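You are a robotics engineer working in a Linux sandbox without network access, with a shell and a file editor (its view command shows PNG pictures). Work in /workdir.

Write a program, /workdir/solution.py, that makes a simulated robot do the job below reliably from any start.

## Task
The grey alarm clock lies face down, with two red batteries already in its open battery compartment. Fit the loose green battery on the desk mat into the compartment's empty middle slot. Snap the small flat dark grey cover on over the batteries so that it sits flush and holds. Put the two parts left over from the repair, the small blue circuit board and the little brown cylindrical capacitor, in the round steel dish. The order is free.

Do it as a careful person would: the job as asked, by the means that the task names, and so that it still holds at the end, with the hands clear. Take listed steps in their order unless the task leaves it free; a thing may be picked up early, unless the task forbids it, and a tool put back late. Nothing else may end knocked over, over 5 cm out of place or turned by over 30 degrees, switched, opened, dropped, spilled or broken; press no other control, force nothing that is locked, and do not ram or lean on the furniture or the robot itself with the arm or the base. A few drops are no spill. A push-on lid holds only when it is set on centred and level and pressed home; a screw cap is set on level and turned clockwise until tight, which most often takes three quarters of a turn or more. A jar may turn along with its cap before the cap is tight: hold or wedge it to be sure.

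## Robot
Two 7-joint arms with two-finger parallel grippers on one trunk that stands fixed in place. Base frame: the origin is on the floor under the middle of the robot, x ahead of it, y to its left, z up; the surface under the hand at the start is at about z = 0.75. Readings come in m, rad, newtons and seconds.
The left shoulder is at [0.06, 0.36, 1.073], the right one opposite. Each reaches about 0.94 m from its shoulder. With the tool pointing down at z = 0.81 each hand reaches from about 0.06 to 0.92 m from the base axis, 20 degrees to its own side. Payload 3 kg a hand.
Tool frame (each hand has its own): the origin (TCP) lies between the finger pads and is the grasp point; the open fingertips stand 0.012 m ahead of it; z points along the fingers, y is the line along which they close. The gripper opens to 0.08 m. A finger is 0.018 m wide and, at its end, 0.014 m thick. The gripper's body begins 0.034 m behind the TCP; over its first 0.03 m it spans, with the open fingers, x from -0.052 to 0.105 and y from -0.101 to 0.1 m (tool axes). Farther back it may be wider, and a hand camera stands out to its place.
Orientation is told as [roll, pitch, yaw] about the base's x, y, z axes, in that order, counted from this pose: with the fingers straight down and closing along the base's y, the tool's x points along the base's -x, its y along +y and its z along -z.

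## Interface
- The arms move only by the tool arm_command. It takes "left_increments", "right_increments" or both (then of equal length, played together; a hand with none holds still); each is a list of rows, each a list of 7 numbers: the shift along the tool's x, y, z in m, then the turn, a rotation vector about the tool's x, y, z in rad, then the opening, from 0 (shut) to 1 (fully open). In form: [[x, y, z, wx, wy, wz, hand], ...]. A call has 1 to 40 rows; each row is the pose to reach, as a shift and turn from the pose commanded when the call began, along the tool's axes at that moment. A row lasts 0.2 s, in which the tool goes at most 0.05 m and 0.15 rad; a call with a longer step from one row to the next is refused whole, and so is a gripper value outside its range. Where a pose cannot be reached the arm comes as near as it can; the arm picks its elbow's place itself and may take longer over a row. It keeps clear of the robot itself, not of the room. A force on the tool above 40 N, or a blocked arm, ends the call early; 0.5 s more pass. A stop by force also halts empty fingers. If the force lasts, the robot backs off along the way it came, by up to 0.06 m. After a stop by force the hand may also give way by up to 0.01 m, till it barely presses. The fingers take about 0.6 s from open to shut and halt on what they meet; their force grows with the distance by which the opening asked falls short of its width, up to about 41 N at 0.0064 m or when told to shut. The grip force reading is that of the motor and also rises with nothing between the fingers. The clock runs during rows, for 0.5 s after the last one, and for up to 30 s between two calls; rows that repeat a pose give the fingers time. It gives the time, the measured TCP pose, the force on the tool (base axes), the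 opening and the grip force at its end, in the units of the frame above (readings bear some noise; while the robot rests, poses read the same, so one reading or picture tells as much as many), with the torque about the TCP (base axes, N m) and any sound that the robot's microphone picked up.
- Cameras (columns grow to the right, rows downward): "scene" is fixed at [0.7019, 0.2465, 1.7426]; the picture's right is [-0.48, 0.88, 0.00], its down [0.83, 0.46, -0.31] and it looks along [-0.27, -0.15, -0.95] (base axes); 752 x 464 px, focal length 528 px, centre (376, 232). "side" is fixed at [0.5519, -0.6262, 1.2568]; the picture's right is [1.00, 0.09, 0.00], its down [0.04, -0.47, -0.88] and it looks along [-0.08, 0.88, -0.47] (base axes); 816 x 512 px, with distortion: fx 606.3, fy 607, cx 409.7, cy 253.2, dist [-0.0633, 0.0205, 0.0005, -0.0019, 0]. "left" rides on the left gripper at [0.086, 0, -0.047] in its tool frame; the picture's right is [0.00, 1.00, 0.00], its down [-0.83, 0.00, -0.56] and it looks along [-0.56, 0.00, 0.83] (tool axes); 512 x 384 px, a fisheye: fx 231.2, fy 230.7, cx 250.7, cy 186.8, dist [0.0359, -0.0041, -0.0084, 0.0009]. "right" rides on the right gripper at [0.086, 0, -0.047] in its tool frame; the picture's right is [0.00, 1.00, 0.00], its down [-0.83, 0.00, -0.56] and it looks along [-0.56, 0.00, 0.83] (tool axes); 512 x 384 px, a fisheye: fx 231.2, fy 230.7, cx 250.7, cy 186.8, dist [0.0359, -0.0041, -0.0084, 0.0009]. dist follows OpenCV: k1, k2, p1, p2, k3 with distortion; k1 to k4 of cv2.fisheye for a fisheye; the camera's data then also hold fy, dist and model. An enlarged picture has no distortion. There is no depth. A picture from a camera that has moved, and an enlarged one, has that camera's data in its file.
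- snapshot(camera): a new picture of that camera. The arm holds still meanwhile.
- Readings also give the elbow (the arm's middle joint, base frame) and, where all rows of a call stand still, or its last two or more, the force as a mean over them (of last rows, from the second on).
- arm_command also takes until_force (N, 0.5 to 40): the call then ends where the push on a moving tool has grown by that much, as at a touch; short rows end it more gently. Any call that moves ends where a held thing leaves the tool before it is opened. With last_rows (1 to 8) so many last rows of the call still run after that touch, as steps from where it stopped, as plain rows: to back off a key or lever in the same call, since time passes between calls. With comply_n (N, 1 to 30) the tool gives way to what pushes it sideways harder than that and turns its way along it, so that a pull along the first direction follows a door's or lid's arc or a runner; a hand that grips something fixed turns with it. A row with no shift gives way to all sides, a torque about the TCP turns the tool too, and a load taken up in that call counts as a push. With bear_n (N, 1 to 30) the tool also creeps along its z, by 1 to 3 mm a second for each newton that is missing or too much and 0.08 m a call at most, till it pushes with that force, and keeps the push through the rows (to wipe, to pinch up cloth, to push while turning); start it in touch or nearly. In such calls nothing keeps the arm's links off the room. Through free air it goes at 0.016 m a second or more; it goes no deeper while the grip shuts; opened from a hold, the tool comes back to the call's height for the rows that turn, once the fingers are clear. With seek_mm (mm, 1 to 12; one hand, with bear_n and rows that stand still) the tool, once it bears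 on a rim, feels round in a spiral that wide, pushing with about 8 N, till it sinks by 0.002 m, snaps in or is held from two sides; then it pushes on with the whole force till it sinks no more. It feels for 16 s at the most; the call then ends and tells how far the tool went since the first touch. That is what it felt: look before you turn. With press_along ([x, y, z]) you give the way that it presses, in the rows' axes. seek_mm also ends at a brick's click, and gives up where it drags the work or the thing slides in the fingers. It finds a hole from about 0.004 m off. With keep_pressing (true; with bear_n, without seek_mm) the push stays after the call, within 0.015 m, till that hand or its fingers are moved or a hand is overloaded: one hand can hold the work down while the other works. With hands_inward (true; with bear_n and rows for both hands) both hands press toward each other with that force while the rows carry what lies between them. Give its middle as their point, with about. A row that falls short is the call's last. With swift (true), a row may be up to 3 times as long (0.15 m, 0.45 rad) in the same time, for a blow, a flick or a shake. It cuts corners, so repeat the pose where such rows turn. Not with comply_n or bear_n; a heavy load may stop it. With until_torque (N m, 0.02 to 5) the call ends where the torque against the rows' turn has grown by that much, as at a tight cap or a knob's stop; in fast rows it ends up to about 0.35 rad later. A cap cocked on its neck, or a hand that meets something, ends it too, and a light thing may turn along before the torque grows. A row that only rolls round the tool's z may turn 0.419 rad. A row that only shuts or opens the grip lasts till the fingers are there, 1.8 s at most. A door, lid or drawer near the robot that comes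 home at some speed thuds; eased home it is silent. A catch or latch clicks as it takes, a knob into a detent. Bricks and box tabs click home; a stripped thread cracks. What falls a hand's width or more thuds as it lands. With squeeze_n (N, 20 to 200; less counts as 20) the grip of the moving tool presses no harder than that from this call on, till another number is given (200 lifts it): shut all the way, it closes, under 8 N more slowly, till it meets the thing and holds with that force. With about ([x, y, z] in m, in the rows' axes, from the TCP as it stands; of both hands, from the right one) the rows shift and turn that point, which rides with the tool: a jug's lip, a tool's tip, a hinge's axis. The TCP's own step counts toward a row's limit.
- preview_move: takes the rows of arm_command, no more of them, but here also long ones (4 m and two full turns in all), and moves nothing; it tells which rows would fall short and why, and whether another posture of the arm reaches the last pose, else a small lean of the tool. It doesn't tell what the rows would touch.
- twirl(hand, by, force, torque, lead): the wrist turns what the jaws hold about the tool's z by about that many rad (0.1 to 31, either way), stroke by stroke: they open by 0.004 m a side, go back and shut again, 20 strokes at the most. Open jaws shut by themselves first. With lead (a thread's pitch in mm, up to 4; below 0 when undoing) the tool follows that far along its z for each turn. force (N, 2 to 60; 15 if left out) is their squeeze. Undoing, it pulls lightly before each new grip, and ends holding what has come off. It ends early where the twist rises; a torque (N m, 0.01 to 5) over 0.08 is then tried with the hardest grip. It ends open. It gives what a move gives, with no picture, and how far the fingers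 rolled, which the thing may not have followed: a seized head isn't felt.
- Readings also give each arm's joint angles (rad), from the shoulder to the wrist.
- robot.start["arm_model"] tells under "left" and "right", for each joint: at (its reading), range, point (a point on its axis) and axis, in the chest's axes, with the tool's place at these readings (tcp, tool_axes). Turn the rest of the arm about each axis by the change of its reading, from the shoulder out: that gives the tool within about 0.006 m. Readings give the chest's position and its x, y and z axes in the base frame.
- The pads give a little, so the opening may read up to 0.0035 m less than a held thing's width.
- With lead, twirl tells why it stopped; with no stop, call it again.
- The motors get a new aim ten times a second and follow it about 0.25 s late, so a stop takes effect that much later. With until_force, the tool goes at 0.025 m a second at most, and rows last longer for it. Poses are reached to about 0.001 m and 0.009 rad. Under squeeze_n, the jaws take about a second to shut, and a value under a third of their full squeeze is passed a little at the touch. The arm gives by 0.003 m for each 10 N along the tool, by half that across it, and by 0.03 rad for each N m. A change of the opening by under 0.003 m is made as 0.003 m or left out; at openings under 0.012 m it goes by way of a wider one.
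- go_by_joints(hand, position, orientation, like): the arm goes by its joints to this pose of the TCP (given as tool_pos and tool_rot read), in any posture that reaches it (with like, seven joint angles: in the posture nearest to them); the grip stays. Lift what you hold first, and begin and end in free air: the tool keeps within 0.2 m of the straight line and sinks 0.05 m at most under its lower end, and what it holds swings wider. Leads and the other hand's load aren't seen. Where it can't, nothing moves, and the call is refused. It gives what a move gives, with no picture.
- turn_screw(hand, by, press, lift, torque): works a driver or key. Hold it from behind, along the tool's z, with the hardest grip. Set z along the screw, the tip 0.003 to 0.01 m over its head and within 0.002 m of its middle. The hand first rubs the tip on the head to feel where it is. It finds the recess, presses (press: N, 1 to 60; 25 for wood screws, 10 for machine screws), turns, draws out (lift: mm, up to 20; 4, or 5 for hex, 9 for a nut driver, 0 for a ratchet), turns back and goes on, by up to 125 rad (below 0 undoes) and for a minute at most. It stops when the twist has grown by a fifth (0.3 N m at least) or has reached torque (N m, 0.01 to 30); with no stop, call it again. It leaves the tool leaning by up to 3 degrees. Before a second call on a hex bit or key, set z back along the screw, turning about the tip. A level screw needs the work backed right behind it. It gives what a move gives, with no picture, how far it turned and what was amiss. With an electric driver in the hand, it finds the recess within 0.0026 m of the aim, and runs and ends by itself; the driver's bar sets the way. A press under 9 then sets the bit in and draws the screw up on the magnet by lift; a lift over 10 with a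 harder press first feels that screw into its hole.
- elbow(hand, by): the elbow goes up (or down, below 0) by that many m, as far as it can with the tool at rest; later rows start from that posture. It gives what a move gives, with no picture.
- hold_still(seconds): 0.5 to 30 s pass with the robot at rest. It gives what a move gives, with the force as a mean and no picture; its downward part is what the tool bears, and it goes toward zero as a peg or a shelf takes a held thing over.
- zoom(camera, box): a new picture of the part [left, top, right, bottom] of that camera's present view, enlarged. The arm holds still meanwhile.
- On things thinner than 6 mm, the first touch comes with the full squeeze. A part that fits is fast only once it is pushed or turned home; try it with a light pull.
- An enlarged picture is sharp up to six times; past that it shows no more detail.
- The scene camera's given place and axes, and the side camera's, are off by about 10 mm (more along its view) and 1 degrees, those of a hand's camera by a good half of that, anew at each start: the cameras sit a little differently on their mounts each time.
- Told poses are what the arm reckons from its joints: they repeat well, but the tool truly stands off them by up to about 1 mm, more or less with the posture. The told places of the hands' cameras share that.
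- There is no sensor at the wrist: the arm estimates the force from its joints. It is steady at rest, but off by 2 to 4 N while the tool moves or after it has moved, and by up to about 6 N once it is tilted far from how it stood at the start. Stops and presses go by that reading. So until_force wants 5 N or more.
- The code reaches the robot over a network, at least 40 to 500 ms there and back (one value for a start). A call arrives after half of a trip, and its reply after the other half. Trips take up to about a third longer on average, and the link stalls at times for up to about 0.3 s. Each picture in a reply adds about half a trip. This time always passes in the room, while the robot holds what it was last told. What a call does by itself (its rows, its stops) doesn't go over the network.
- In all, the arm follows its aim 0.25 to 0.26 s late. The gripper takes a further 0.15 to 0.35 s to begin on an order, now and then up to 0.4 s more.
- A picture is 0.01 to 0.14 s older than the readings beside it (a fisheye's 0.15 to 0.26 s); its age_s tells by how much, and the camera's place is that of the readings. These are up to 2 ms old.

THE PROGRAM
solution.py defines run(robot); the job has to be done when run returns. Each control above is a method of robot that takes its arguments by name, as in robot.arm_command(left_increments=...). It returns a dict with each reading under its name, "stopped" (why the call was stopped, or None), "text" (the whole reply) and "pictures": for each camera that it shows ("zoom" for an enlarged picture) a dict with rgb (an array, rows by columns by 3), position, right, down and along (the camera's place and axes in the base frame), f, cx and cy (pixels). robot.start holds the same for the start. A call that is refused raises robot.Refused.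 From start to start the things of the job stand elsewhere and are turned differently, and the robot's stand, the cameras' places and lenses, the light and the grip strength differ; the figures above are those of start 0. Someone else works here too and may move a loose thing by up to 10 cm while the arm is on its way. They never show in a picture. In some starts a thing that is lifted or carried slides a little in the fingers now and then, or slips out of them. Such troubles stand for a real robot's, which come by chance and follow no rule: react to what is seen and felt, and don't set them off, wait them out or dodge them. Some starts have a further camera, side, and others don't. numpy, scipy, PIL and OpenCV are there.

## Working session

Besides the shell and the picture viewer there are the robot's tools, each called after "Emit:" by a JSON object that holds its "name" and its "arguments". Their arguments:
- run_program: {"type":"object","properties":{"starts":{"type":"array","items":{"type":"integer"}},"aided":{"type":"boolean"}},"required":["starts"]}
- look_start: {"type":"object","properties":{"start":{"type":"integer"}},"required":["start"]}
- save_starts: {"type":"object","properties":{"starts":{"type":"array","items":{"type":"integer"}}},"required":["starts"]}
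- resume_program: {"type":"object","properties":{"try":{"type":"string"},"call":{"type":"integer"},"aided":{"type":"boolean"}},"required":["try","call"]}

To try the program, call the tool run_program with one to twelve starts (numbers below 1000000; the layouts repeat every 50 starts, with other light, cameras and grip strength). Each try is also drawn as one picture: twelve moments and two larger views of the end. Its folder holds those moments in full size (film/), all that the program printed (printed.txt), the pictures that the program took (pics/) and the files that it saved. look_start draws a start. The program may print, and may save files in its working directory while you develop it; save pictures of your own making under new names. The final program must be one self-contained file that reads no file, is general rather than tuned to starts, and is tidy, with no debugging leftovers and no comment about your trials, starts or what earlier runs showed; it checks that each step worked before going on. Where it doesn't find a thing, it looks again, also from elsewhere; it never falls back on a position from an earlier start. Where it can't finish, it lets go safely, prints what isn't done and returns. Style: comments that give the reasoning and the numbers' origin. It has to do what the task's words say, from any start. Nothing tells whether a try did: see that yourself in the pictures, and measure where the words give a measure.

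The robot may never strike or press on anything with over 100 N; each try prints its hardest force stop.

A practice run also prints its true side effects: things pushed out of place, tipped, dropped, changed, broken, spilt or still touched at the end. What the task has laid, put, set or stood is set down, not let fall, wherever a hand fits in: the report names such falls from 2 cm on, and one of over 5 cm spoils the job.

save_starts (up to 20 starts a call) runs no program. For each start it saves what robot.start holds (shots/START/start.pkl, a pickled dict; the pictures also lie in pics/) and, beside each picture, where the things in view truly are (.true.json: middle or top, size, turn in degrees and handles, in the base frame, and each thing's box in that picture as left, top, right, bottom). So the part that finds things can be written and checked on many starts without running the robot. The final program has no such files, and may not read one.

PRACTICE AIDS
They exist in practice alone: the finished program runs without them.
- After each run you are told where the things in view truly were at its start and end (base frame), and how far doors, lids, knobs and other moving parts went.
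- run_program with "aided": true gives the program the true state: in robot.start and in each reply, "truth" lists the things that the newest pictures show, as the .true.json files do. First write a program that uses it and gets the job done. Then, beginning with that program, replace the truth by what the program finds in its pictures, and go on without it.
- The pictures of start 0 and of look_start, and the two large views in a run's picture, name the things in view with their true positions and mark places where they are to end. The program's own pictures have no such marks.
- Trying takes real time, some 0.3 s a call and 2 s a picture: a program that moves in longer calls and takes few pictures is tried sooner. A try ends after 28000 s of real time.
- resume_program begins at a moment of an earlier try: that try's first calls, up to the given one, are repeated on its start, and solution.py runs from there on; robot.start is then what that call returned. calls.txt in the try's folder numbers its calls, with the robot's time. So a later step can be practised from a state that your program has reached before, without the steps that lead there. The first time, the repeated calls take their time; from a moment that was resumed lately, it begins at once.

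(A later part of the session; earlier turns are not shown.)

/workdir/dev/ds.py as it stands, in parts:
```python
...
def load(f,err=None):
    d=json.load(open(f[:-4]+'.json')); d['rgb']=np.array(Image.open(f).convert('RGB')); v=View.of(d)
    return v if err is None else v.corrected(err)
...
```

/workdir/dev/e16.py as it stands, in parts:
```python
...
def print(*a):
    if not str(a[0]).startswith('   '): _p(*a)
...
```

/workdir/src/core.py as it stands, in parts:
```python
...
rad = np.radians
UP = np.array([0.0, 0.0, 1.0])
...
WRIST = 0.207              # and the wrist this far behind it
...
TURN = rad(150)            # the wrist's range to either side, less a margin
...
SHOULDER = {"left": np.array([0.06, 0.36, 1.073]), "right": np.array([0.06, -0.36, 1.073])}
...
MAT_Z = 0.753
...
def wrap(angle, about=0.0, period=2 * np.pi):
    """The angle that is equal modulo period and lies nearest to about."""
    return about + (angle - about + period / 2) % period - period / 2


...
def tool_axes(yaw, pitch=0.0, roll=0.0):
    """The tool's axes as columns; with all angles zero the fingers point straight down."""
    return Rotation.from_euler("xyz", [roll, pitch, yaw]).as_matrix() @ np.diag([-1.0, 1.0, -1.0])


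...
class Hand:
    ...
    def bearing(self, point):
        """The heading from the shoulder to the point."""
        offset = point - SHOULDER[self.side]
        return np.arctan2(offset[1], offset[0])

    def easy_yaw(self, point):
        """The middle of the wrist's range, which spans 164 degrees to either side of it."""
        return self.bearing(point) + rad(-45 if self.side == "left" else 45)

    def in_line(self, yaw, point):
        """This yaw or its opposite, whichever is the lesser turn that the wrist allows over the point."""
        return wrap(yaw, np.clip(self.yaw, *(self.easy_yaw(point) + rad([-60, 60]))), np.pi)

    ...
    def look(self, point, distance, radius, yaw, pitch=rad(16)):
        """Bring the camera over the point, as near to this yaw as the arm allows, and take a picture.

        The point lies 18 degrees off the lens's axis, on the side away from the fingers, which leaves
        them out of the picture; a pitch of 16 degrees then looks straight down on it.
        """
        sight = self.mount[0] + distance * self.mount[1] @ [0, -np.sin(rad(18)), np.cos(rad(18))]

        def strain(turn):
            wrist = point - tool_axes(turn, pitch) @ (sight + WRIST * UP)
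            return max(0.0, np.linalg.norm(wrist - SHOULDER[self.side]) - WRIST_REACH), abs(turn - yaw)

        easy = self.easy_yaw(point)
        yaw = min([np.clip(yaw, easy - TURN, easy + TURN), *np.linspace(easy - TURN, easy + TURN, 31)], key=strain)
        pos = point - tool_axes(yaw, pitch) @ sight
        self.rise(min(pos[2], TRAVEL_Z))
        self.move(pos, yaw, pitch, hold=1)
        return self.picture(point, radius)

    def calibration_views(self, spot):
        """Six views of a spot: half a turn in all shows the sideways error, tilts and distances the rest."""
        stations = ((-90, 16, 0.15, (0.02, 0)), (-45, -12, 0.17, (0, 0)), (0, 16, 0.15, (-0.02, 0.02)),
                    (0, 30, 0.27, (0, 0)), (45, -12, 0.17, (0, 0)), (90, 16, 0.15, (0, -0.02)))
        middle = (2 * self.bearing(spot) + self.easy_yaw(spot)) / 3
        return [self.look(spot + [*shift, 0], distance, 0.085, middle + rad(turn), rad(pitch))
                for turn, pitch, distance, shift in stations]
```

```bash
cd /workdir; sed -n 1,330p src/job.py
```

```text
# ------------------------------------------------------------------------------------------------------ Handling things

# For each thing: its finder and the least score that counts (between the best of other things and its
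# own worst), the camera's distance and the picture's radius for a close look, the height at which it is
# seen, and for those that are lifted their length, width and height and the squeeze (N).
# At 0.225 m the fingertips pass above the jug, wherever a lead takes them.
Kind = namedtuple("Kind", "name find least distance radius z size squeeze", defaults=(None, 0))
CAPACITOR = Kind("capacitor", find_capacitor, 0.6, 0.225, 0.06, MAT_Z, (*CAPACITOR_SIZE, 0.012), 20)
BOARD = Kind("circuit board", find_board, 0.6, 0.225, 0.06, MAT_Z, (*BOARD_SIZE, 0.004), 20)
BATTERY = Kind("battery", find_battery, 0.6, 0.225, 0.06, MAT_Z, (*BATTERY_SIZE, 0.0105), 40)
COVER = Kind("cover", find_cover, 0.58, 0.19, 0.07, MAT_Z, (*COVER_SIZE, 0.004), 30)
DISH = Kind("dish", find_dish, 0.32, 0.25, 0.115, MAT_Z)
COMPARTMENT = Kind("battery compartment", find_compartment, 0.0, 0.13, 0.045, RIM_Z)

# Wide views from above these points take in all of the desk that the hand works on.
STATIONS = {"left": ((0.58, 0.42), (0.58, 0.17), (0.50, -0.10)), "right": ((0.50, -0.13), (0.64, -0.08))}

Grasp = namedtuple("Grasp", "pos yaw opening plain")


def footprint(thing, length, width):
    """Points all over a thing's outline on the desk."""
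    grid = np.meshgrid(np.linspace(-length / 2, length / 2, 25), np.linspace(-width / 2, width / 2, 13))
    return thing.pos + np.stack(grid, axis=-1).reshape(-1, 2) @ level_axes(thing.yaw)


def grasps(kind, thing, shift):
    """Ways to take a thing, best first: plainly across it at shift from its middle, else shifted or turned."""
    length, width, _ = kind.size
    body = footprint(thing, length, width)
    ways = [(0, shift, 0)] + [(turn, length * k, 0) for turn in (0, 20, -20, 35, -35) for k in (0, 0.25, -0.25)]
    if kind is not CAPACITOR:    # its wires rule out a grasp from end to end or on the very end
        ways[4:4] = [(90, 0, 0), (0, 0.38 * length, 0), (0, -0.38 * length, 0), (90, 0, 0.007), (90, 0, -0.007)]
    for slack, (turn, *offset) in product((0.006, 0.003), ways):    # things are located to about 1 mm
        pos, yaw = thing.pos + offset @ level_axes(thing.yaw), thing.yaw + rad(turn)
        along, across = level_axes(yaw) @ (body - pos).T
        across = across[np.abs(along) < 0.011]    # what lies between the fingers, which are 18 mm wide
        yield Grasp(pos + (across.max() + across.min()) / 2 * level_axes(yaw)[1], yaw,
                    np.ptp(across) + slack, [turn, *offset] == [0, shift, 0])


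def room(grasp, obstacles, shift=0.0):
    """How far the fingers, shifted so, stay from obstacles: points whose z counts from the fingertips."""
    along, across = np.abs(level_axes(grasp.yaw) @ (obstacles - grasp.pos - shift).T)
    thickness = np.interp(obstacles[:, 2], [0.018, 0.035], [0.015, 0.0265])    # measured in the hand's pictures
    return np.maximum(along - 0.0095, across - grasp.opening / 2 - thickness).min(initial=0.1)


class Desk:
    """What both hands have learnt about the desk."""

    def __init__(self):
        self.seen = {}          # for each kind of thing, where it was last seen or let go
        self.vacated = {}       # and the pose of the hand that first lifted it, where there is now room
        self.open_mat = None    # a patch of mat that is good for measuring a camera's mount
        self.dish_slides = 0


class Worker(Hand):
    """A hand that finds things, picks them up and sets them down."""

    def __init__(self, robot, side, desk):
        super().__init__(robot, side)
        self.desk, self.ready = desk, False
        self.overview, self.view = [], None    # the latest wide views, and the latest close one
        self.doubted = np.zeros(3)             # where a glance last failed to find a thing
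        self.load = None                       # the kind of thing in the fingers
        self.taken = None                      # the pose at which it was taken, and the opening that it kept

    def survey(self, shift=0.0, yaw=0.0):
        """Take wide views of this hand's part of the desk."""
        spots = [np.array([x + shift, y - shift, MAT_Z]) for x, y in STATIONS[self.side]]
        self.overview = [(self.look(spot, 0.38, 0.21, yaw), spot) for spot in spots]

    def sightings(self, kind, views):
        """The three best matches in wide views; close looks decide between them.

        Matches well beyond all that has been found so far are left alone: the monitor stands there.
        """
        far = max((thing.pos[0] for thing in self.desk.seen.values()), default=np.inf) + 0.09
        found = [thing for view, spot in views for thing in kind.find(view, spot, 0.25, 0.0008)
                 if thing.score > 0.8 * kind.least and thing.pos[0] < far]
        return sorted(found, key=lambda thing: -thing.score)[:3]

    def prepare(self):
        """Survey the desk, then measure the camera's mount over the open mat where the loose parts lie."""
        self.survey()
        spots = [spot for _, spot in self.overview]
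        parts = [thing.pos for kind in (BATTERY, BOARD, CAPACITOR)
                 for thing in self.sightings(kind, self.overview)[:1] if thing.score > 0.85]
        if self.desk.open_mat is not None:
            spots.insert(0, self.desk.open_mat)
        elif parts:
            spots.insert(0, at_height(np.mean(parts, axis=0), MAT_Z))
        for spot in spots:
            error = mount_error(self.calibration_views(spot), spot)
            if error is not None:
                self.error, self.ready, self.desk.open_mat = error, True, spot
                self.overview = [(view.corrected(self.error), spot) for view, spot in self.overview]
                print('   mount', self.side, error.tolist())  #dbg
                return
        raise Setback("the camera's mount could not be measured")

    def leads(self, kind):
        """Where to look for a thing: where it was and round there, then all over the desk from three sides."""
        if kind in self.desk.seen:
            yield self.desk.seen[kind]
            spot = at_height(self.desk.seen[kind].pos, MAT_Z)
            yield from self.sightings(kind, [(self.look(spot, 0.30, 0.19, self.yaw), spot)])
        else:
            yield from self.sightings(kind, self.overview)
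        for shift, yaw in ((0.0, 0.0), (0.07, rad(-80)), (-0.07, rad(80))):
            self.survey(shift, yaw)
            yield from self.sightings(kind, self.overview)

    def spot(self, kind, near, reach):
        """The best match in the latest close view within reach of this point, or None."""
        found = kind.find(self.view, at_height(near, kind.z), reach, 0.0002)
        return max(found, key=lambda thing: thing.score, default=None)

    def close_look(self, kind, lead):
        """The thing near this lead, or None.

        It is seen from straight above, so that its height does not matter, or else, in case glare has
        hidden it, from 15 degrees aside.
        """
        for pitch in rad([16, 1]):
            for _ in range(3):
                point = at_height(lead.pos, kind.z)
                self.view = self.look(point, kind.distance, kind.radius, self.in_line(lead.yaw, point), pitch)
                thing = self.spot(kind, point, 0.06)
                if thing is None or thing.score < kind.least:
                    break
                if apart(thing.pos, point) < 0.012:
                    return thing
                lead = thing
        return None

    def locate(self, kind):
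        """Where a thing is now, by a close look."""
        for lead in self.leads(kind):
            thing = self.close_look(kind, lead)
            if thing:
                self.desk.seen[kind] = thing
                return thing
        raise Setback(f"the {kind.name} is nowhere to be seen")

    def glance(self, kind, thing, radius):
        """A last look from where the hand has arrived, since things may get moved while it is on its way.

        The view is oblique and glare may spoil it, so a place that a close look has confirmed since
        is not doubted again.
        """
        self.view = self.picture(thing.pos, radius)
        now = self.spot(kind, thing.pos, 0.04)
        print('   glance', kind.name, now and (np.round((now.pos - thing.pos) * 1000, 1), round(np.degrees(wrap(now.yaw - thing.yaw)), 1), round(now.score, 2)))  #dbg
        if now and apart(now.pos, thing.pos) < 0.009:    # seen obliquely, its height alone shifts it by 5 mm
            return now
        if apart(self.doubted, thing.pos) < 0.004:
            return thing
        self.doubted = thing.pos
        raise Setback(f"the {kind.name} is no longer where it was")

    def obstacles(self, kind, thing, floor):
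        """What stands above the floor round the thing just located: the other loose parts, and all that is tall."""
        spot = at_height(thing.pos, MAT_Z)
        view = self.look(spot, 0.225, 0.10, self.yaw)
        self.move(self.pos + 0.05 * heading(self.yaw + np.pi / 2), self.yaw, self.pose[4], hold=1)
        points = raised_points(view, self.picture(spot, 0.10), spot, floor - MAT_Z + 0.012)    # the noise is 4 mm
        own = (np.abs((points - thing.pos) @ level_axes(thing.yaw).T) < np.array(kind.size[:2]) / 2 + 0.004).all(axis=1)
        points = [points[~own] - floor * UP]
        for other in {CAPACITOR, BOARD, BATTERY} - {kind}:
            for part in other.find(view, spot, 0.10, 0.0004):
                if floor < part.pos[2] < floor + 0.012:    # its outer 2 mm may be brushed aside
                    points.append(footprint(part, other.size[0] - 0.004, other.size[1] - 0.004) - floor * UP)
        return np.concatenate(points)

    def feel(self, point, yaw):
        """Bring the shut fingertips down on something expected at this point; the height at which they meet it."""
        self.rise(CARRY_Z + 0.015)
        self.move(at_height(point, max(point[2] + 0.03 + TIP, CARRY_Z + 0.015)), yaw, opening=0.0, hold=3)
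        self.settle(at_height(point, max(point[2] + 0.012 + TIP, CARRY_Z)), yaw)
        return self.touch(point[2] + TIP) - TIP

    def bear(self, point, push, **options):
        """Bear down with the fingertips on what they have met at this point, with about this force."""
        goal = np.r_[point + (TIP - push / STIFFNESS) * UP, self.yaw, 0, 0]
        return self.follow(goal, step=0.002, hold=1, **options)

    def drag(self, point, yaw, shift):
        """Slide a thing by this shift with the shut fingertips on top of it, at this point."""
        height = self.feel(point, self.in_line(yaw, point))
        print('   drag', np.round(point, 4), np.round(shift, 3), round(height, 4))  #dbg
        if abs(height - point[2]) < 0.009:
            self.bear(at_height(point, height), 7)    # the rubber pads hold better than the mat does
            self.bear(at_height(point + shift, height), 7, until_force=15)
            print('   dragged', self.force)  #dbg
        self.rise(self.pos[2] + 0.01, step=0.003)
        self.rise(TRAVEL_Z)

    def make_room(self, kind, thing, floor, obstacles):
        """Drag a thing that the fingers do not fit round to the nearest place where they do."""
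        holds = [Grasp(thing.pos + [a * kind.size[0], b] @ level_axes(thing.yaw), thing.yaw + turn, 0.0, False)
                 for a, b, turn in product((0, 0.3, -0.3), (0, 0.007, -0.007), (0, np.pi / 2))]
        hold = max(holds, key=lambda hold: min(room(hold, obstacles), 0.003))
        plain = next(grasps(kind, thing, 0.0))
        shifts = [far * heading(rad(angle)) for far in (0.015, 0.03, 0.045) for angle in range(0, 360, 15)]
        shift = max(shifts, key=lambda shift: min(room(plain, obstacles, shift), 0.008)
                    + 3 * min(room(hold, obstacles, shift / 2), room(hold, obstacles, shift), 0.0))
        if room(hold, obstacles) > -0.002:
            self.drag(at_height(hold.pos, floor + kind.size[2]), hold.yaw, shift)
            self.desk.seen[kind] = thing._replace(pos=thing.pos + shift)

    def pick(self, kind, thing, shift=0.0, yaw_near=None):
        """Lift the thing just located; True if it lay on the mat and could be taken plainly.

        Of the two yaws that give each grasp, the one nearer to yaw_near is used.
        """
        floor = thing.pos[2] - kind.size[2] / 2
        floor = next((level for level in (MAT_Z, RIM_Z) if abs(floor - level) < 0.007), floor)
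        obstacles = self.obstacles(kind, thing, floor)
        ways = [way for way in grasps(kind, thing, shift) if room(way, obstacles) > 0]
        ways.sort(key=lambda way: -min(room(way, obstacles), 0.002))
        for attempt in range(4):
            if not ways or attempt == 3:
                self.make_room(kind, thing, floor, obstacles)
                raise Setback(f"the fingers find no room round the {kind.name}")
            grasp = ways.pop(0)
            print('   grasp', kind.name, np.round(grasp.pos, 4), 'turn', round(np.degrees(grasp.yaw - thing.yaw)), 'open', round(grasp.opening, 4), grasp.plain, 'room', round(room(grasp, obstacles), 4), 'floor', round(floor, 4))  #dbg
            yaw = wrap(grasp.yaw, self.easy_yaw(grasp.pos) if yaw_near is None else yaw_near, np.pi)
            self.rise(TRAVEL_Z)
            self.move(at_height(grasp.pos, TRAVEL_Z), yaw, opening=grasp.opening, hold=2)
            self.settle(at_height(grasp.pos, max(CARRY_Z, floor + 0.03 + TIP)), yaw)
            if floor == MAT_Z:    # what lies higher is too near the lens to be known
                self.glance(kind, thing, 0.04)
            height = self.touch(floor + TIP, 0.006)
            print('   touch', round(height - TIP, 4))  #dbg
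            if height < floor + TIP + 0.004:
                break
            # Something unseen is in the way: go on with the grasps that are most unlike this one.
            ways.sort(key=lambda way: abs(wrap(way.yaw - grasp.yaw, period=np.pi)) < rad(10))
        # The fingertips grip just clear of what they felt, or, if they felt nothing, at the thing's underside.
        self.move(at_height(grasp.pos, (height if height > floor + TIP - 0.003 else floor + TIP) + 0.0003))
        self.follow(self.pose, 0.0, squeeze_n=kind.squeeze)
        if self.width < kind.size[1] - 0.004:    # the pads give, so the reading may be 3.5 mm short
            self.set_opening(grasp.opening)
            raise Setback(f"the fingers missed the {kind.name}")
        self.load, self.taken, self.sounds = kind, np.r_[self.measured(), self.width], ""
        self.desk.vacated.setdefault(kind, self.taken)
        # A thing that lay aslant hangs below the fingertips: down to the mat, or 13 mm into the compartment.
        self.rise(self.taken[2] + (0.024 if floor == RIM_Z else CARRY_Z - TIP - MAT_Z), step=0.02)
        return grasp.plain and floor == MAT_Z

    def holding(self):
        """The fingers shut further once the load has left them."""
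        return self.load is not None and self.width > self.taken[6] - 0.004

    def carry(self, point, yaw):
        """Take the load level to above the point; it goes up first if it is low."""
        self.rise(CARRY_Z, step=0.02)
        self.settle(at_height(point, max(CARRY_Z, self.pos[2])), yaw, step=0.03)

    def unload(self):
        """Note where the load has left the hand, as the place to look for it."""
        self.desk.seen[self.load], self.load = Thing(self.pos, self.yaw, 1.0), None

    def release(self, gap=0.006):
        """Open just enough to come clear, and go up."""
        if not self.holding():
            raise Setback(f"the {self.load.name} slipped out")
        self.unload()
        self.set_opening(max(self.width + gap, 0.0125))    # under 12 mm the jaws would open wider on the way
        self.rise(self.pos[2] + 0.025, step=0.008)

    def set_down(self, pose):
        """Set the load down where a hand in this pose has taken something from."""
        self.carry(pose[:3], self.in_line(pose[3], pose[:3]))
        self.touch(pose[2])
        self.release()

    def let_go(self):
        """After a setback: what is still held goes back where it was taken from."""
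        try:
            if self.holding():
                self.set_down(self.taken)
        except Setback:
            if self.holding():
                self.touch(MAT_Z + TIP)
                self.release()
        if self.load:
            self.unload()
        self.rise(TRAVEL_Z)
        self.untwist()


# ------------------------------------------------------------------------------------------------------------- The dish

def in_dish(thing, dish):
    return apart(thing.pos, dish.pos) < 0.055    # its floor is 115 mm across


def slide_dish(hand, dish, part):
    """Slide the dish away from a part that has come to lie under its flaring wall, but never far in all."""
    if hand.desk.dish_slides < 2:
        hand.desk.dish_slides += 1
        away = np.arctan2(*(dish.pos - part.pos)[1::-1])
        hand.drag(at_height(dish.pos + 0.015 * heading(away), DISH_FLOOR_Z), away, 0.024 * heading(away))
        raise Setback("the dish was in the way")


def put_in_dish(hand, kind, offset):
    """Set a part down on the dish's floor, offset from the middle so that both lie side by side."""
    dish = hand.locate(DISH)
    try:
        part = hand.locate(kind)
    except Setback:    # a part that slipped out near the dish may be hidden by it
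        if kind in hand.desk.seen and 0.055 < apart(hand.desk.seen[kind].pos, dish.pos) < 0.16:
            slide_dish(hand, dish, hand.desk.seen[kind])
        raise
    if in_dish(part, dish):
        return
    if apart(part.pos, dish.pos) < DISH_RADIUS + 0.012 and part.pos[2] < DISH_Z - 0.015:
        slide_dish(hand, dish, part)
    hand.pick(kind, part, yaw_near=hand.easy_yaw(part.pos) - rad(60))
    # The gripper's long side and its camera are turned away from the jug beyond the mat's end.
    yaw = max(rad(-90), hand.easy_yaw(dish.pos) - TURN)
    spread = np.sign(offset) * np.clip(0.035 - hand.width / 2, 0, abs(offset))    # the fingers stay off the wall
    hand.carry(dish.pos + spread * heading(yaw + np.pi / 2), yaw)
```

```bash
cd /workdir; sed -n 331,623p src/job.py; cat dev/logwrap.py; cat dev/x_t2.py
```

```text
    hand.glance(DISH, dish._replace(pos=at_height(dish.pos, DISH_FLOOR_Z)), 0.1)
    # A part that has slid in the fingers hangs lower and touches sooner; the rim would be 28 mm sooner.
    early = hand.touch(DISH_FLOOR_Z + TIP) - (DISH_FLOOR_Z + TIP)
    print('   dish floor', round(early, 4))  #dbg
    if not -0.004 < early < 0.016:
        raise Setback("the dish's floor is not where it was seen")
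    hand.release()
    if not in_dish(hand.locate(kind), hand.locate(DISH)):
        raise Setback(f"the {kind.name} is not in the dish")


# ---------------------------------------------------------------------------------------------------------- The battery

def along(slot, distance, z):
    """A point on the middle slot's axis, this far from its middle toward the spring."""
    return at_height(slot.pos + distance * heading(slot.yaw), z)


def approach_slot(hand, yaw):
    """Carry the load to just short of the compartment, which the camera then sees past it; where it is now."""
    slot = hand.desk.seen[COMPARTMENT]
    hand.carry(slot.pos + 0.062 * heading(yaw), yaw)
    slot = hand.desk.seen[COMPARTMENT] = hand.glance(COMPARTMENT, slot, 0.042)
    return slot


def put_battery_aside(hand):
    """Set the battery down where the loose parts have made room, clear of the dish and in the left arm's reach."""
    places = [hand.desk.vacated[kind][:4] for kind in (BOARD, CAPACITOR, BATTERY) if kind in hand.desk.vacated]
    places.insert(0, np.r_[np.mean(places, axis=0)[:3], hand.yaw])

    def ease(place):
        clearance = apart(place[:3], hand.desk.seen[DISH].pos) - DISH_RADIUS - 0.04 if DISH in hand.desk.seen else 0.0
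        return min(clearance, WRIST_REACH - 0.02 - apart(place[:3], SHOULDER["left"]), 0.0)

    hand.set_down(max(places, key=ease))


def fetch_battery(hand):
    """Bring the battery nearer if it has come to lie beyond the reach of the left arm, which is to fit it."""
    hand.survey()
    for lead in hand.sightings(BATTERY, hand.overview):
        battery = apart(lead.pos, SHOULDER["left"]) > WRIST_REACH and hand.close_look(BATTERY, lead)
        if battery:
            hand.pick(BATTERY, battery)
            put_battery_aside(hand)
            return


def raised_end(hand, battery):
    """Which end of a battery in the compartment stands higher, by touch: 1 the plus end, -1 the other, 0 neither."""
    ends = [at_height(battery.pos + way * 0.02 * heading(battery.yaw), RIM_Z + 0.003) for way in (1, -1)]
    plus, minus = (hand.feel(end, hand.in_line(battery.yaw, end)) for end in ends)
    print('   ends', round(plus, 4), round(minus, 4))  #dbg
    hand.rise(CARRY_Z, step=0.008)
    return int(np.sign(plus - minus)) if abs(plus - minus) > 0.002 else 0


def take_battery_out(hand):
    """Lift a battery that lies wrongly in the compartment by the end that stands above the rim."""
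    end = raised_end(hand, hand.desk.seen[BATTERY])
    battery = hand.locate(BATTERY)
    hand.pick(BATTERY, battery._replace(pos=at_height(battery.pos, RIM_Z + BATTERY_SIZE[1] / 2)), 0.016 * end)
    put_battery_aside(hand)


def take_battery(hand):
    """Lift the battery near its plus end; how far ahead along the tool's x its minus end then is.

    One that can only be taken in another way is first set down where there is room.
    """
    for _ in range(3):
        battery = hand.locate(BATTERY)
        if apart(battery.pos, SHOULDER[hand.side]) > WRIST_REACH + 0.015:
            raise Setback("the battery is out of reach")
        easy = hand.easy_yaw(battery.pos)
        way = 1 if abs(wrap(battery.yaw - easy)) < TURN else -1    # -1: the hand is turned half round
        if apart(battery.pos, hand.desk.seen[COMPARTMENT].pos) < 0.03:
            take_battery_out(hand)
        elif hand.pick(BATTERY, battery, 0.011, wrap(battery.yaw + np.pi * (way < 0), easy)):
            return way * ((hand.taken[:3] - battery.pos) @ heading(battery.yaw) + BATTERY_SIZE[0] / 2)
        else:
            put_battery_aside(hand)
    raise Setback("the battery could not be taken the right way")


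def lay_battery(hand):
    """Lay the battery into the slot, minus end down against the spring, plus end on the contact block."""
    reach = take_battery(hand)
    minus_end = np.array([reach, 0, TIP + 0.0003 - BATTERY_SIZE[1] / 2])
    slot = hand.desk.seen[COMPARTMENT]
    yaw = wrap(slot.yaw + np.pi * (reach > 0), hand.easy_yaw(slot.pos))
    slot = approach_slot(hand, yaw)
    # The fingers are too thick for the well. Tilted, they stay over its rim while the minus end dips 4 mm into
    # it, 6 mm short of the spring. The end then slides on to the spring.
    yaw, pitch = wrap(slot.yaw, yaw, np.pi), -np.sign(reach) * rad(23)
    pos = along(slot, 0.015, RIM_Z - 0.004) - tool_axes(yaw, pitch) @ minus_end
    hand.carry(pos, yaw)
    hand.settle(pos + 0.015 * UP, yaw, pitch)
    hand.follow(np.r_[pos, yaw, pitch, 0], step=0.002, until_force=6)
    short = hand.measured()[2] - pos[2]
    print('   lay short', round(short, 4))  #dbg
    if short > 0.010:
        raise Setback("the battery did not go into the slot")
    pos += (short + 0.0007) * (short > 0.0007) * UP + 0.007 * heading(slot.yaw)    # the spring's tip is at 21 mm
    hand.follow(np.r_[pos, yaw, pitch, 0], step=0.002, until_force=6)
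    hand.release(gap=0.004)


def battery_in_slot(hand):
    """The compartment, and whether the green battery lies along its middle with the plus end at the block."""
    try:
        slot = hand.locate(COMPARTMENT)
    except Setback:
        if COMPARTMENT in hand.desk.seen:    # the green battery may have come to lie on a red one
            return hand.desk.seen[COMPARTMENT], False
        raise
    for battery in find_battery(hand.view, at_height(slot.pos, RIM_Z - 0.01), 0.05, 0.0002):
        hand.desk.seen[BATTERY] = battery
        offset = level_axes(slot.yaw) @ (battery.pos - slot.pos)
        skew = wrap(battery.yaw - slot.yaw - np.pi)
        print('   battery', np.round(offset * 1000, 1), round(np.degrees(skew), 1))  #dbg
        if -0.009 < offset[0] < 0.004 and abs(offset[1]) < 0.004 and abs(skew) < rad(14):
            return slot, True
    return slot, False


def pinch(hand, slot, push):
    """Squeeze the battery against its spring so that the plus end drops off the block.

    One finger stands on the clock's back, 37 mm from the slot's middle and so beyond the spring, and holds
    the clock. The other closes on the plus end in steps, till it is 18.5 mm from the middle: 3.5 mm inside
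    the end of a seated battery. A slight roll keeps it off the rim; taking that out presses the end down.
    """
    yaw = wrap(slot.yaw - np.pi / 2, hand.easy_yaw(slot.pos))

    def stance(width, roll, z=RIM_Z - push / STIFFNESS):
        return np.r_[along(slot, 0.037, z) - tool_axes(yaw, 0, roll) @ [0, width / 2, TIP], yaw, 0, roll]

    above = stance(0.0695, -0.04, RIM_Z + 0.012)
    hand.move(above[:3] + 0.015 * UP, *above[3:], opening=0.0695)
    hand.settle(above[:3], *above[3:])
    hand.follow(stance(0.0695, -0.04), step=0.003, hold=1)
    for width, roll in ((0.066, -0.04), (0.0625, -0.04), (0.059, -0.04), (0.0555, -0.04), (0.0555, 0), (0.061, 0)):
        hand.follow(stance(width, roll), width, hold=3)
    hand.follow(stance(0.061, 0, RIM_Z + 0.02), step=0.008)


def press_battery(hand, slot):
    """Press on the plus end; True if the fingers get down to the top of a seated battery, 3 mm below the rim."""
    point = along(slot, -0.009, RIM_Z - 0.003)
    height = hand.feel(point, wrap(slot.yaw - np.pi / 2, hand.easy_yaw(slot.pos)))
    if height < RIM_Z + 0.002:
        hand.bear(point, 10)
    print('   press', round(height, 4), round(hand.tip_z, 4), hand.force)  #dbg
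    seated = hand.tip_z < RIM_Z - 0.0012
    hand.rise(RIM_Z + 0.02 + TIP, step=0.008)
    return seated


def fit_battery(hand):
    """Lay the battery in unless it lies there, then pinch and press it, harder each time, till it is seated."""
    slot, laid = battery_in_slot(hand)
    if not laid or raised_end(hand, hand.desk.seen[BATTERY]) < 0:    # one that fell in may lie with its minus end up
        lay_battery(hand)
        slot, laid = battery_in_slot(hand)
    for push in (11, 11, 13, 16, 20):
        if not laid:
            raise Setback("the battery does not lie in the slot")
        pinch(hand, slot, push)
        slot, laid = battery_in_slot(hand)
        if laid and press_battery(hand, slot):
            slot, laid = battery_in_slot(hand)
            if laid:
                return
    take_battery_out(hand)
    raise Setback("the battery would not go down")


# ------------------------------------------------------------------------------------------------------------ The cover

def cover_in_place(cover, slot):
    """Whether the cover lies within the 2.5 mm by which it overlaps the opening, its tab the right way."""
    offset = level_axes(slot.yaw) @ (cover.pos - slot.pos)
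    print('   cover', np.round(offset * 1000, 1), round(np.degrees(wrap(cover.yaw - slot.yaw)), 1), round(cover.pos[2], 4), round(cover.score, 2))  #dbg
    return np.abs(offset).max() < 0.0025 and abs(wrap(cover.yaw - slot.yaw)) < rad(4)


def lay_cover(hand, cover):
    """Set the cover on the compartment, its tab at the notch by the springs."""
    # With the camera leading the way, the cover stops short over the clock's back, not beyond its far end.
    hand.pick(COVER, cover, yaw_near=hand.easy_yaw(cover.pos) + rad(60))
    turn = hand.taken[3] - cover.yaw
    grip = level_axes(cover.yaw) @ (hand.taken[:3] - cover.pos)
    grip -= heading(turn + np.pi / 2)[:2] * (heading(turn + np.pi / 2)[:2] @ grip)    # the jaws centre it sideways
    slot = hand.desk.seen[COMPARTMENT]
    yaw = wrap(slot.yaw + turn, hand.easy_yaw(slot.pos))
    slot = approach_slot(hand, yaw)
    hand.carry(slot.pos + grip @ level_axes(slot.yaw), wrap(slot.yaw + turn, yaw))
    hand.touch(RIM_Z + 0.0015 + TIP)
    hand.release()


def press_cover(hand, slot):
    """Press on the cover's middle, harder by steps, till it snaps; True if it has and lies flush."""
    yaw = wrap(slot.yaw - np.pi / 2, hand.easy_yaw(slot.pos))
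    before = hand.feel(along(slot, 0, RIM_Z + 0.003), yaw)
    for push in range(8, 48, 3):    # push fits take up to 45 N
        if "snap" in hand.sounds or not hand.bear(along(slot, 0, before), push):
            break
    print('   snap', hand.sounds, push, hand.force, round(before, 4), round(hand.tip_z, 4))  #dbg
    hand.rise(RIM_Z + 0.008 + TIP, step=0.005)
    after = hand.touch(RIM_Z + 0.002 + TIP) - TIP
    print('   after', round(after, 4))  #dbg
    hand.rise(CARRY_Z, step=0.008)
    # Loose, its top stands about 1.3 mm higher than when it is home, 2 mm above the rim.
    return ("snap" in hand.sounds or before - after > 0.0008) and after < RIM_Z + 0.004


def lay_cover_flat(hand):
    """A cover that slips out over the clock's end comes to lean there; if so, put it back on the mat."""
    slot = hand.desk.seen[COMPARTMENT]
    end = along(slot, 0.118, MAT_Z + 0.02)    # the clock ends 96 mm from the slot's middle
    view = hand.look(end, 0.19, 0.07, wrap(slot.yaw + np.pi, hand.easy_yaw(end)), 0.0)
    found = [find_leaning_cover(view, end, slot.yaw, rad(tilt)) for tilt in (0, 12, 24, 36, 48)]
    best = int(np.argmax([cover.score for cover in found]))
    if best > 1 and found[best].score > 0.64:    # with the tilt free, other things score up to 0.6
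        hand.pick(COVER, found[best]._replace(pos=found[best].pos - 0.003 * UP))
        hand.set_down(hand.desk.vacated[COVER])


def fit_cover(hand):
    """Lay the cover on, centred, and press it home; if it will not go, a battery may be in its way."""
    again = COVER in hand.desk.vacated
    if again:
        lay_cover_flat(hand)
    cover = hand.locate(COVER)
    if again and apart(cover.pos, hand.desk.seen[COMPARTMENT].pos) > 0.065:    # the batteries are open to view
        if not battery_in_slot(hand)[1]:
            fit_battery(hand)
        cover = hand.locate(COVER)
    if not cover_in_place(cover, hand.desk.seen[COMPARTMENT]):
        lay_cover(hand, cover)
        if not cover_in_place(hand.locate(COVER), hand.desk.seen[COMPARTMENT]):
            raise Setback("the cover does not lie centred on the compartment")
    if not press_cover(hand, hand.desk.seen[COMPARTMENT]):
        hand.pick(COVER, hand.locate(COVER))
        hand.set_down(hand.desk.vacated[COVER])
        fit_battery(hand)
        raise Setback("the cover did not snap")
    cover_in_place(hand.locate(COVER), hand.desk.seen[COMPARTMENT])  #dbg


# -------------------------------------------------------------------------------------------------------- The whole job

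def attempt(hand, other, step, tries):
    """Do a step, afresh after each setback; what went wrong last, or None once it is done."""
    for _ in range(tries):
        try:
            other.park()
            if not hand.ready:
                hand.prepare()
            step(hand)
            return None
        except (Setback, ValueError, cv2.error) as setback:    # the latter two: a picture that makes no sense
            trouble = str(setback)
            print('SETBACK', type(setback).__name__[:3], trouble[:90])  #dbg
        with suppress(Setback):
            hand.let_go()
    return trouble


def run(robot):
    """The parts go first, which makes room for the battery. Each further round checks them and makes up the rest."""
    desk = Desk()
    left, right = Worker(robot, "left", desk), Worker(robot, "right", desk)
    undone = {"battery": "not begun", "cover": "not begun"}
    for last in (False, False, True):
        for kind, offset in ((BOARD, 0.018), (CAPACITOR, -0.026)):
            undone[kind.name] = attempt(right, left, lambda hand: put_in_dish(hand, kind, offset), 4)
        if last or not undone["cover"]:
            break
        if undone["battery"]:
            attempt(right, left, fetch_battery, 3)
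            undone["battery"] = attempt(left, right, fit_battery, 6)
        if not undone["battery"]:
            undone["cover"] = attempt(left, right, fit_cover, 6)
    for hand in (left, right):
        with suppress(Setback):
            hand.park()
    for name, trouble in undone.items():
        if trouble:
            print(f"Not done: the {name} ({trouble}).")


_run = run
def run(robot):
    import traceback, time, inspect, builtins
    np.set_printoptions(suppress=True, precision=4, linewidth=200)
    F = open('log.txt', 'w'); T = {}; S = dict(n=0, pics=0, inhand={}, t=0, slot=None, ev=[])
    def log(*a): builtins.print(*a, file=F); F.flush()
    globals()['print'] = lambda *a: log(f'[{S["n"]}]', *a)
    names = {'small battery': 'bat', 'capacitor': 'cap', 'salvaged circuit board': 'pcb', 'battery cover': 'cov', 'steel parts dish': 'dish', 'alarm clock': 'clock'}
    def merge(r, where):
        for t in r.get('truth', []):
            if t['name'] == 'centre clock battery slot': S['slot'] = np.array(t['top']), rad(t['yaw'])
        for t in r.get('truth', []):
            if t['name'] not in names: continue
            n = names[t['name']]; p = np.array(t['centre']); held = None
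            if n == 'bat' and S['slot'] is not None:
                d = p - S['slot'][0]
                if abs(d @ heading(S['slot'][1])) < 0.008 and 0.007 < abs(d @ heading(S['slot'][1] + np.pi / 2)) < 0.016 and 0.78 < p[2] < 0.7865: continue
            if 'left_tool_pos' not in r:
                T.setdefault(n, t); continue
            for side in ('left', 'right'):
                if r[side + '_gripper_force'] > 8 and r[side + '_width'] > 0.003:
                    ro = r[side + '_tool_rot']; A = tool_axes(ro[2], ro[1], ro[0]); loc = A.T @ (p - r[side + '_tool_pos'])
                    if abs(loc[0]) < 0.025 and -0.005 < loc[2] < 0.0175 and abs(loc[1]) < 0.01 and n not in ('dish', 'clock'):
                        held = np.r_[loc * 1000, np.degrees(wrap(rad(t['yaw']) - ro[2], 0, np.pi)), t['tilt'], np.degrees(ro[1]), r[side + '_width'] * 1000]
            if held is not None:
                old = S['inhand'].get(n)
                slid = old is not None and (np.abs(old[:3] - held[:3]).max() > 1.6 or abs(old[3] - held[3]) > 2.5)
                log(f'    [{S["n"]}] t{S["t"]:.1f} {"SLID" if slid else "held"} {n}', np.round(held, 1), t['centre'], t['foot_top_z'], where)
                if old is None or slid: S['inhand'][n] = held
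                T[n] = t
            else:
                S['inhand'].pop(n, None)
                far = np.linalg.norm(np.array(T.setdefault(n, t)['centre']) - p)
                if far > 0.0025:
                    log(f'    [{S["n"]}] t{S["t"]:.1f} {"JUMP" if far > 0.012 else "now"} {n}', t['centre'], t['yaw'], t['tilt'], t['foot_top_z'], 'from', T[n]['centre'], where); T[n] = t
    class Px:
        start = robot.start
        Refused = robot.Refused
        def __getattr__(s, k):
            def f(**kw):
                r = getattr(robot, k)(**kw); S['n'] += 1; S['pics'] += k == 'zoom'; S['t'] = r.get('t', S['t'])
                fr = inspect.currentframe(); st = []
                while fr: st.append(fr.f_code.co_name); fr = fr.f_back
                where = '<'.join(x for x in st[1:9] if x not in ('order', 'follow', 'run', '<lambda>', '<module>', 'move'))
                if k == 'zoom': log(f'      [{S["n"]}] pic {S["pics"]}', where, np.round(r['pictures']['zoom']['position'], 3))
                else:
                    side = kw.get('hand') or ('left' if 'left_increments' in kw else 'right')
                    log(f'      [{S["n"]}] mv', where, side, r[side + '_tool_pos'], np.round(np.degrees(r[side + '_tool_rot']), 1), 'w', r[side + '_width'], 'gf', r[side + '_gripper_force'], 'F', r[side + '_ft_force'], 'stop' if r['stopped'] else '', 'J', np.round(r[side + '_joint angles'], 2).tolist(), 'E', r[side + '_elbow'])
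                merge(r, where)
                odd = [l[:260] for l in r['text'].split('\n') if k != 'zoom' and not l.startswith(('left', 'right', 't:', 'chest', 'truth')) and 'changed by as much' not in l and 'stops so far' not in l]
                if odd: log(f'    [{S["n"]}] ODD', where, odd)
                return r
            return f
    merge(robot.start, 'start'); t0 = time.process_time()
    try: _run(Px())
    except Exception: log(traceback.format_exc()); builtins.print('CRASH')
    log('calls', S['n'], 'pics', S['pics'], 't', S['t'], 'cpu', round(time.process_time() - t0))

def run(robot):
    desk = Desk()
    left, right = Worker(robot, "left", desk), Worker(robot, "right", desk)
    for kind, offset in ((BOARD, 0.018), (CAPACITOR, -0.026)):
        print('RESULT', attempt(right, left, lambda hand: put_in_dish(hand, kind, offset), 3))
```

```bash
cd /workdir; cat dev/ds.py | head -40; python3 - <<'E'
import json,glob,numpy as np
ys=[];ps=[]
for f in sorted(glob.glob('shots/*/pics/000_scene.true.json')):
    j=json.load(open(f))
    L=j if isinstance(j,list) else j.get('things',j)
    for t in L:
        if isinstance(t,dict) and t.get('name')=='centre clock battery slot':
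            ys.append(t['yaw']);ps.append(t['top'])
print(len(ys),np.sort(ys)); print(np.min(ps,0),np.max(ps,0))
E
```

```text
import sys,glob,pickle,time,os
exec(open('src/core.py').read())
exec(open('src/see.py').read())
from PIL import Image
np.set_printoptions(suppress=True,precision=4,linewidth=200)
def sets():
    for f in sorted(glob.glob('runs/*/data.pkl')):
        D,T=pickle.load(open(f,'rb')); name=f.split('/')[1]
        V=[(tag,side,View(**v),t) for tag,side,v,t in D]
        cf=f'tmp/cal_{name}.pkl'
        if os.path.exists(cf): E=pickle.load(open(cf,'rb'))
        else:
            E={}
            spot=at_height(np.mean([T[n]['centre'] for n in('small battery','capacitor','salvaged circuit board')],0),MAT_Z)
            for s in('left','right'):
                t=time.time(); E[s]=mount_error([v for tag,side,v,_ in V if tag=='cal' and side==s],spot); print(name,s,E[s]*1000,time.time()-t)
            pickle.dump(E,open(cf,'wb'))
        yield name,[(tag,side,v if tag=='survey' else v.corrected(E[side][:6]),t) for tag,side,v,t in V],T
def sheet(ims,cols,out='tmp/a.png',size=None):
    if size: ims=[cv2.resize(i,(size,int(size*i.shape[0]/i.shape[1])),interpolation=cv2.INTER_AREA) for i in ims]
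    ims=[np.dstack([i]*3) if i.ndim==2 else i for i in ims]
    h=max(i.shape[0] for i in ims);w=max(i.shape[1] for i in ims)
    W=np.zeros((h*((len(ims)+cols-1)//cols),w*cols,3),np.uint8)
    for k,i in enumerate(ims): W[k//cols*h:k//cols*h+i.shape[0],k%cols*w:k%cols*w+i.shape[1]]=i
    Image.fromarray(W).save(out)
import json
def load(f,err=None):
    d=json.load(open(f[:-4]+'.json')); d['rgb']=np.array(Image.open(f).convert('RGB')); v=View.of(d)
    return v if err is None else v.corrected(err)
import re
def runpics(d, recal=True):
    """[(call, where, side, view)] of a logged run, white balanced and with the mount corrected"""
    L=open(d+'/log.txt').read(); fs=sorted(glob.glob(d+'/pics/*_zoom.png')); out=[]; side=None; gains={}
    for l in L.split('\n'):
        m=re.match(r'\s*\[(\d+)\] mv \S* (left|right) ',l)
        if m: side=m[2]
        m=re.match(r'\s*\[(\d+)\] pic (\d+) (\S+)',l)
        if m:
            v=load(fs[int(m[2])-1]); g=gains.setdefault(side,white_balance(v.rgb)) if side not in gains else gains[side]
            v.rgb=np.clip(np.rint(v.rgb*g),0,255).astype(np.uint8); out.append([int(m[1]),m[3],side,v])
50 [-95. -95. -95. -95. -95. -95. -95. -95. -95. -95. -95. -95. -95. -95.
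 -95. -95. -95. -95. -95. -95. -95. -95. -95. -95. -95. -95. -95. -95.
 -95. -95. -95. -95. -95. -95. -95. -95. -95. -95. -95. -95. -95. -95.
 -95. -95. -95. -95. -95. -95. -95. -95.]
[0.553 0.175 0.779] [0.653 0.275 0.779]
```

```bash
cd /workdir; grep -h "approach_slot\|lay_cover_flat" runs/03[0-7]*/log.txt | grep " mv " | cut -c1-190 | awk 'NR%12==0' | head -12; grep -l lay_cover_flat runs/*/log.txt | head; grep -h "lay_cover_flat" runs/*/log.txt | grep " mv look" | cut -c1-250 | head -5
```

```text
      [126] mv look<lay_cover_flat<fit_cover<attempt left [0.6098, 0.3282, 0.9011] [  0.1   0.2 -65. ] w 0.0552 gf 0.0 F [2.6, 0.4, -0.1] 
      [142] mv settle<carry<hooked<set_down<lay_cover_flat left [0.5996, 0.4198, 0.8171] [  0.3   0.2 -89.7] w 0.0399 gf 27.9 F [0.6, 0.3, 1.9] 
      [185] mv obstacles<pick<lay_cover_flat<fit_cover<attempt left [0.6506, 0.2669, 0.9077] [ -0.1  15.9 -95.8] w 0.0552 gf 0.0 F [0.6, 1.3, 0.0] 
      [199] mv touch<set_down<lay_cover_flat<fit_cover<attempt left [0.5992, 0.4205, 0.777] [ -0.1   0.1 -89.8] w 0.0399 gf 27.8 F [0.5, 0.3, 0.7] stop
      [268] mv look<lay_cover_flat<fit_cover<attempt left [0.6111, 0.3072, 0.9032] [ -0.1   0.1 -72.1] w 0.0552 gf 0.1 F [1.3, 1.1, 0.8] 
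      [126] mv rise<hooked<approach_slot<lay_battery<fit_battery left [0.5535, 0.2286, 0.8366] [ -0.2  -0.2 -95.2] w 0.0194 gf 0.1 F [-0.8, 1.4, -0.3] 
      [150] mv settle<carry<hooked<approach_slot<lay_battery left [0.5975, 0.1638, 0.8159] [  0.   -0.1 -95.8] w 0.0094 gf 30.1 F [-0.8, -1.2, 0.5] 
      [183] mv settle<carry<hooked<approach_slot<lay_battery left [0.5907, 0.1654, 0.8161] [ -0.2  -0.3 -95.4] w 0.0092 gf 37.6 F [-0.1, -2.0, 0.9] 
      [92] mv set_opening<hooked<approach_slot<lay_battery<fit_battery<attempt left [0.653, 0.2871, 0.8163] [ -0.4  -0.3 -95.5] w 0.0193 gf 0.0 F [1.4, 0.2, -0.1] 
      [155] mv set_opening<hooked<approach_slot<lay_battery<fit_battery<attempt left [0.5542, 0.2462, 0.8371] [  0.2   0.4 -95.6] w 0.0 gf 20.3 F [-2.1, -0.3, -0.5] 
      [142] mv settle<carry<hooked<approach_slot<lay_battery left [0.5905, 0.1661, 0.8162] [ -0.1   0.1 -95.1] w 0.0092 gf 36.5 F [0.6, -1.2, 0.2] 
      [92] mv settle<carry<hooked<approach_slot<lay_battery left [0.6525, 0.2866, 0.816] [  0.2  -0.1 -95.5] w 0.0095 gf 25.1 F [1.2, -0.3, -0.4] 
runs/029_start34/log.txt
runs/030_start14/log.txt
runs/035_start6/log.txt
      [262] mv look<lay_cover_flat<fit_cover<attempt left [0.6142, 0.3082, 0.9122] [  0.1 -10.   98.7] w 0.0 gf 0.1 F [0.0, -2.0, -0.3] 
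      [126] mv look<lay_cover_flat<fit_cover<attempt left [0.6098, 0.3282, 0.9011] [  0.1   0.2 -65. ] w 0.0552 gf 0.0 F [2.6, 0.4, -0.1] 
      [127] mv look<lay_cover_flat<fit_cover<attempt left [0.6121, 0.3102, 0.9083] [  0.2   0.2 -95.7] w 0.0552 gf 0.0 F [1.3, 2.3, 0.3] 
      [129] mv look<obstacles<pick<lay_cover_flat<fit_cover left [0.6009, 0.2745, 0.9095] [  0.2  16.  -95.3] w 0.0552 gf 0.1 F [2.5, 1.4, 0.1] 
      [180] mv look<lay_cover_flat<fit_cover<attempt left [0.6113, 0.3276, 0.9007] [  0.1   0.3 -64.5] w 0.0552 gf 0.1 F [0.0, 0.6, 0.5] 
```

```bash
cd /workdir; python3 - <<'E'
import re
def sub(f,a,b):
    s=open(f).read(); assert s.count(a)==1,(f,a,s.count(a)); open(f,'w').write(s.replace(a,b))
sub('src/core.py','''    def in_line(self, yaw, point):''','''    def facing(self, point):
        """The middle of the yaws for looking: a pitched tool needs more reach and turn on the far side of easy_yaw."""
        return (2 * self.bearing(point) + self.easy_yaw(point)) / 3

    def in_line(self, yaw, point):''')
sub('src/core.py','''        easy = self.easy_yaw(point)
        yaw = min([np.clip(yaw, easy - TURN, easy + TURN), *np.linspace(easy - TURN, easy + TURN, 31)], key=strain)
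''','''        yaw = np.clip(yaw, *(self.facing(point) + rad([-90, 90])))
        yaw = min([yaw, *(self.easy_yaw(point) + np.linspace(-TURN, TURN, 31))], key=strain)
''')
sub('src/core.py','''        middle = (2 * self.bearing(spot) + self.easy_yaw(spot)) / 3
        return [self.look(spot + [*shift, 0], distance, 0.085, middle + rad(turn), rad(pitch))
''','''        return [self.look(spot + [*shift, 0], distance, 0.085, self.facing(spot) + rad(turn), rad(pitch))
''')
sub('src/job.py','''                self.view = self.look(point, kind.distance, kind.radius, self.in_line(lead.yaw, point), pitch)
''','''                yaw = wrap(lead.yaw, self.facing(point), np.pi)
                self.view = self.look(point, kind.distance, kind.radius, yaw, pitch)
''')
E
grep -n "strain" src/core.py; python3 - <<'E'
exec(open('/workdir/src/core.py').read())
# how does reach depend on yaw for a look
mount0=np.array([0.086,0,-0.047]); m1=np.stack([[0,1,0],[-0.83,0,-0.56],[-0.56,0,0.83]],1)
for side,pt in (('right',(0.72,0.05)),('right',(0.6,0.3)),('left',(0.7,-0.1)),('left',(0.55,-0.25))):
  p=np.array([*pt,MAT_Z]); b=np.arctan2(*(p-SHOULDER[side])[1::-1])
  for d in (0.225,0.38):
    sight=mount0+d*m1@[0,-np.sin(rad(18)),np.cos(rad(18))]
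    print(side,pt,d,[round(np.linalg.norm(p-tool_axes(b+rad(t),rad(16))@(sight+WRIST*UP)-SHOULDER[side]),2) for t in range(-180,181,30)])
E
```

```text
355:        def strain(turn):
360:        yaw = min([yaw, *(self.easy_yaw(point) + np.linspace(-TURN, TURN, 31))], key=strain)
right (0.72, 0.05) 0.225 [np.float64(0.65), np.float64(0.67), np.float64(0.72), np.float64(0.79), np.float64(0.85), np.float64(0.89), np.float64(0.9), np.float64(0.89), np.float64(0.85), np.float64(0.79), np.float64(0.72), np.float64(0.67), np.float64(0.65)]
right (0.72, 0.05) 0.38 [np.float64(0.68), np.float64(0.7), np.float64(0.75), np.float64(0.81), np.float64(0.87), np.float64(0.91), np.float64(0.92), np.float64(0.91), np.float64(0.87), np.float64(0.81), np.float64(0.75), np.float64(0.7), np.float64(0.68)]
right (0.6, 0.3) 0.225 [np.float64(0.73), np.float64(0.75), np.float64(0.8), np.float64(0.86), np.float64(0.92), np.float64(0.97), np.float64(0.98), np.float64(0.97), np.float64(0.92), np.float64(0.86), np.float64(0.8), np.float64(0.75), np.float64(0.73)]
right (0.6, 0.3) 0.38 [np.float64(0.75), np.float64(0.77), np.float64(0.82), np.float64(0.88), np.float64(0.94), np.float64(0.98), np.float64(1.0), np.float64(0.98), np.float64(0.94), np.float64(0.88), np.float64(0.82), np.float64(0.77), np.float64(0.75)]
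left (0.7, -0.1) 0.225 [np.float64(0.66), np.float64(0.68), np.float64(0.73), np.float64(0.8), np.float64(0.86), np.float64(0.9), np.float64(0.92), np.float64(0.9), np.float64(0.86), np.float64(0.8), np.float64(0.73), np.float64(0.68), np.float64(0.66)]
left (0.7, -0.1) 0.38 [np.float64(0.69), np.float64(0.71), np.float64(0.76), np.float64(0.82), np.float64(0.88), np.float64(0.92), np.float64(0.93), np.float64(0.92), np.float64(0.88), np.float64(0.82), np.float64(0.76), np.float64(0.71), np.float64(0.69)]
left (0.55, -0.25) 0.225 [np.float64(0.66), np.float64(0.68), np.float64(0.73), np.float64(0.79), np.float64(0.85), np.float64(0.9), np.float64(0.91), np.float64(0.9), np.float64(0.85), np.float64(0.79), np.float64(0.73), np.float64(0.68), np.float64(0.66)]
left (0.55, -0.25) 0.38 [np.float64(0.68), np.float64(0.7), np.float64(0.75), np.float64(0.82), np.float64(0.87), np.float64(0.91), np.float64(0.93), np.float64(0.91), np.float64(0.87), np.float64(0.82), np.float64(0.75), np.float64(0.7), np.float64(0.68)]
```

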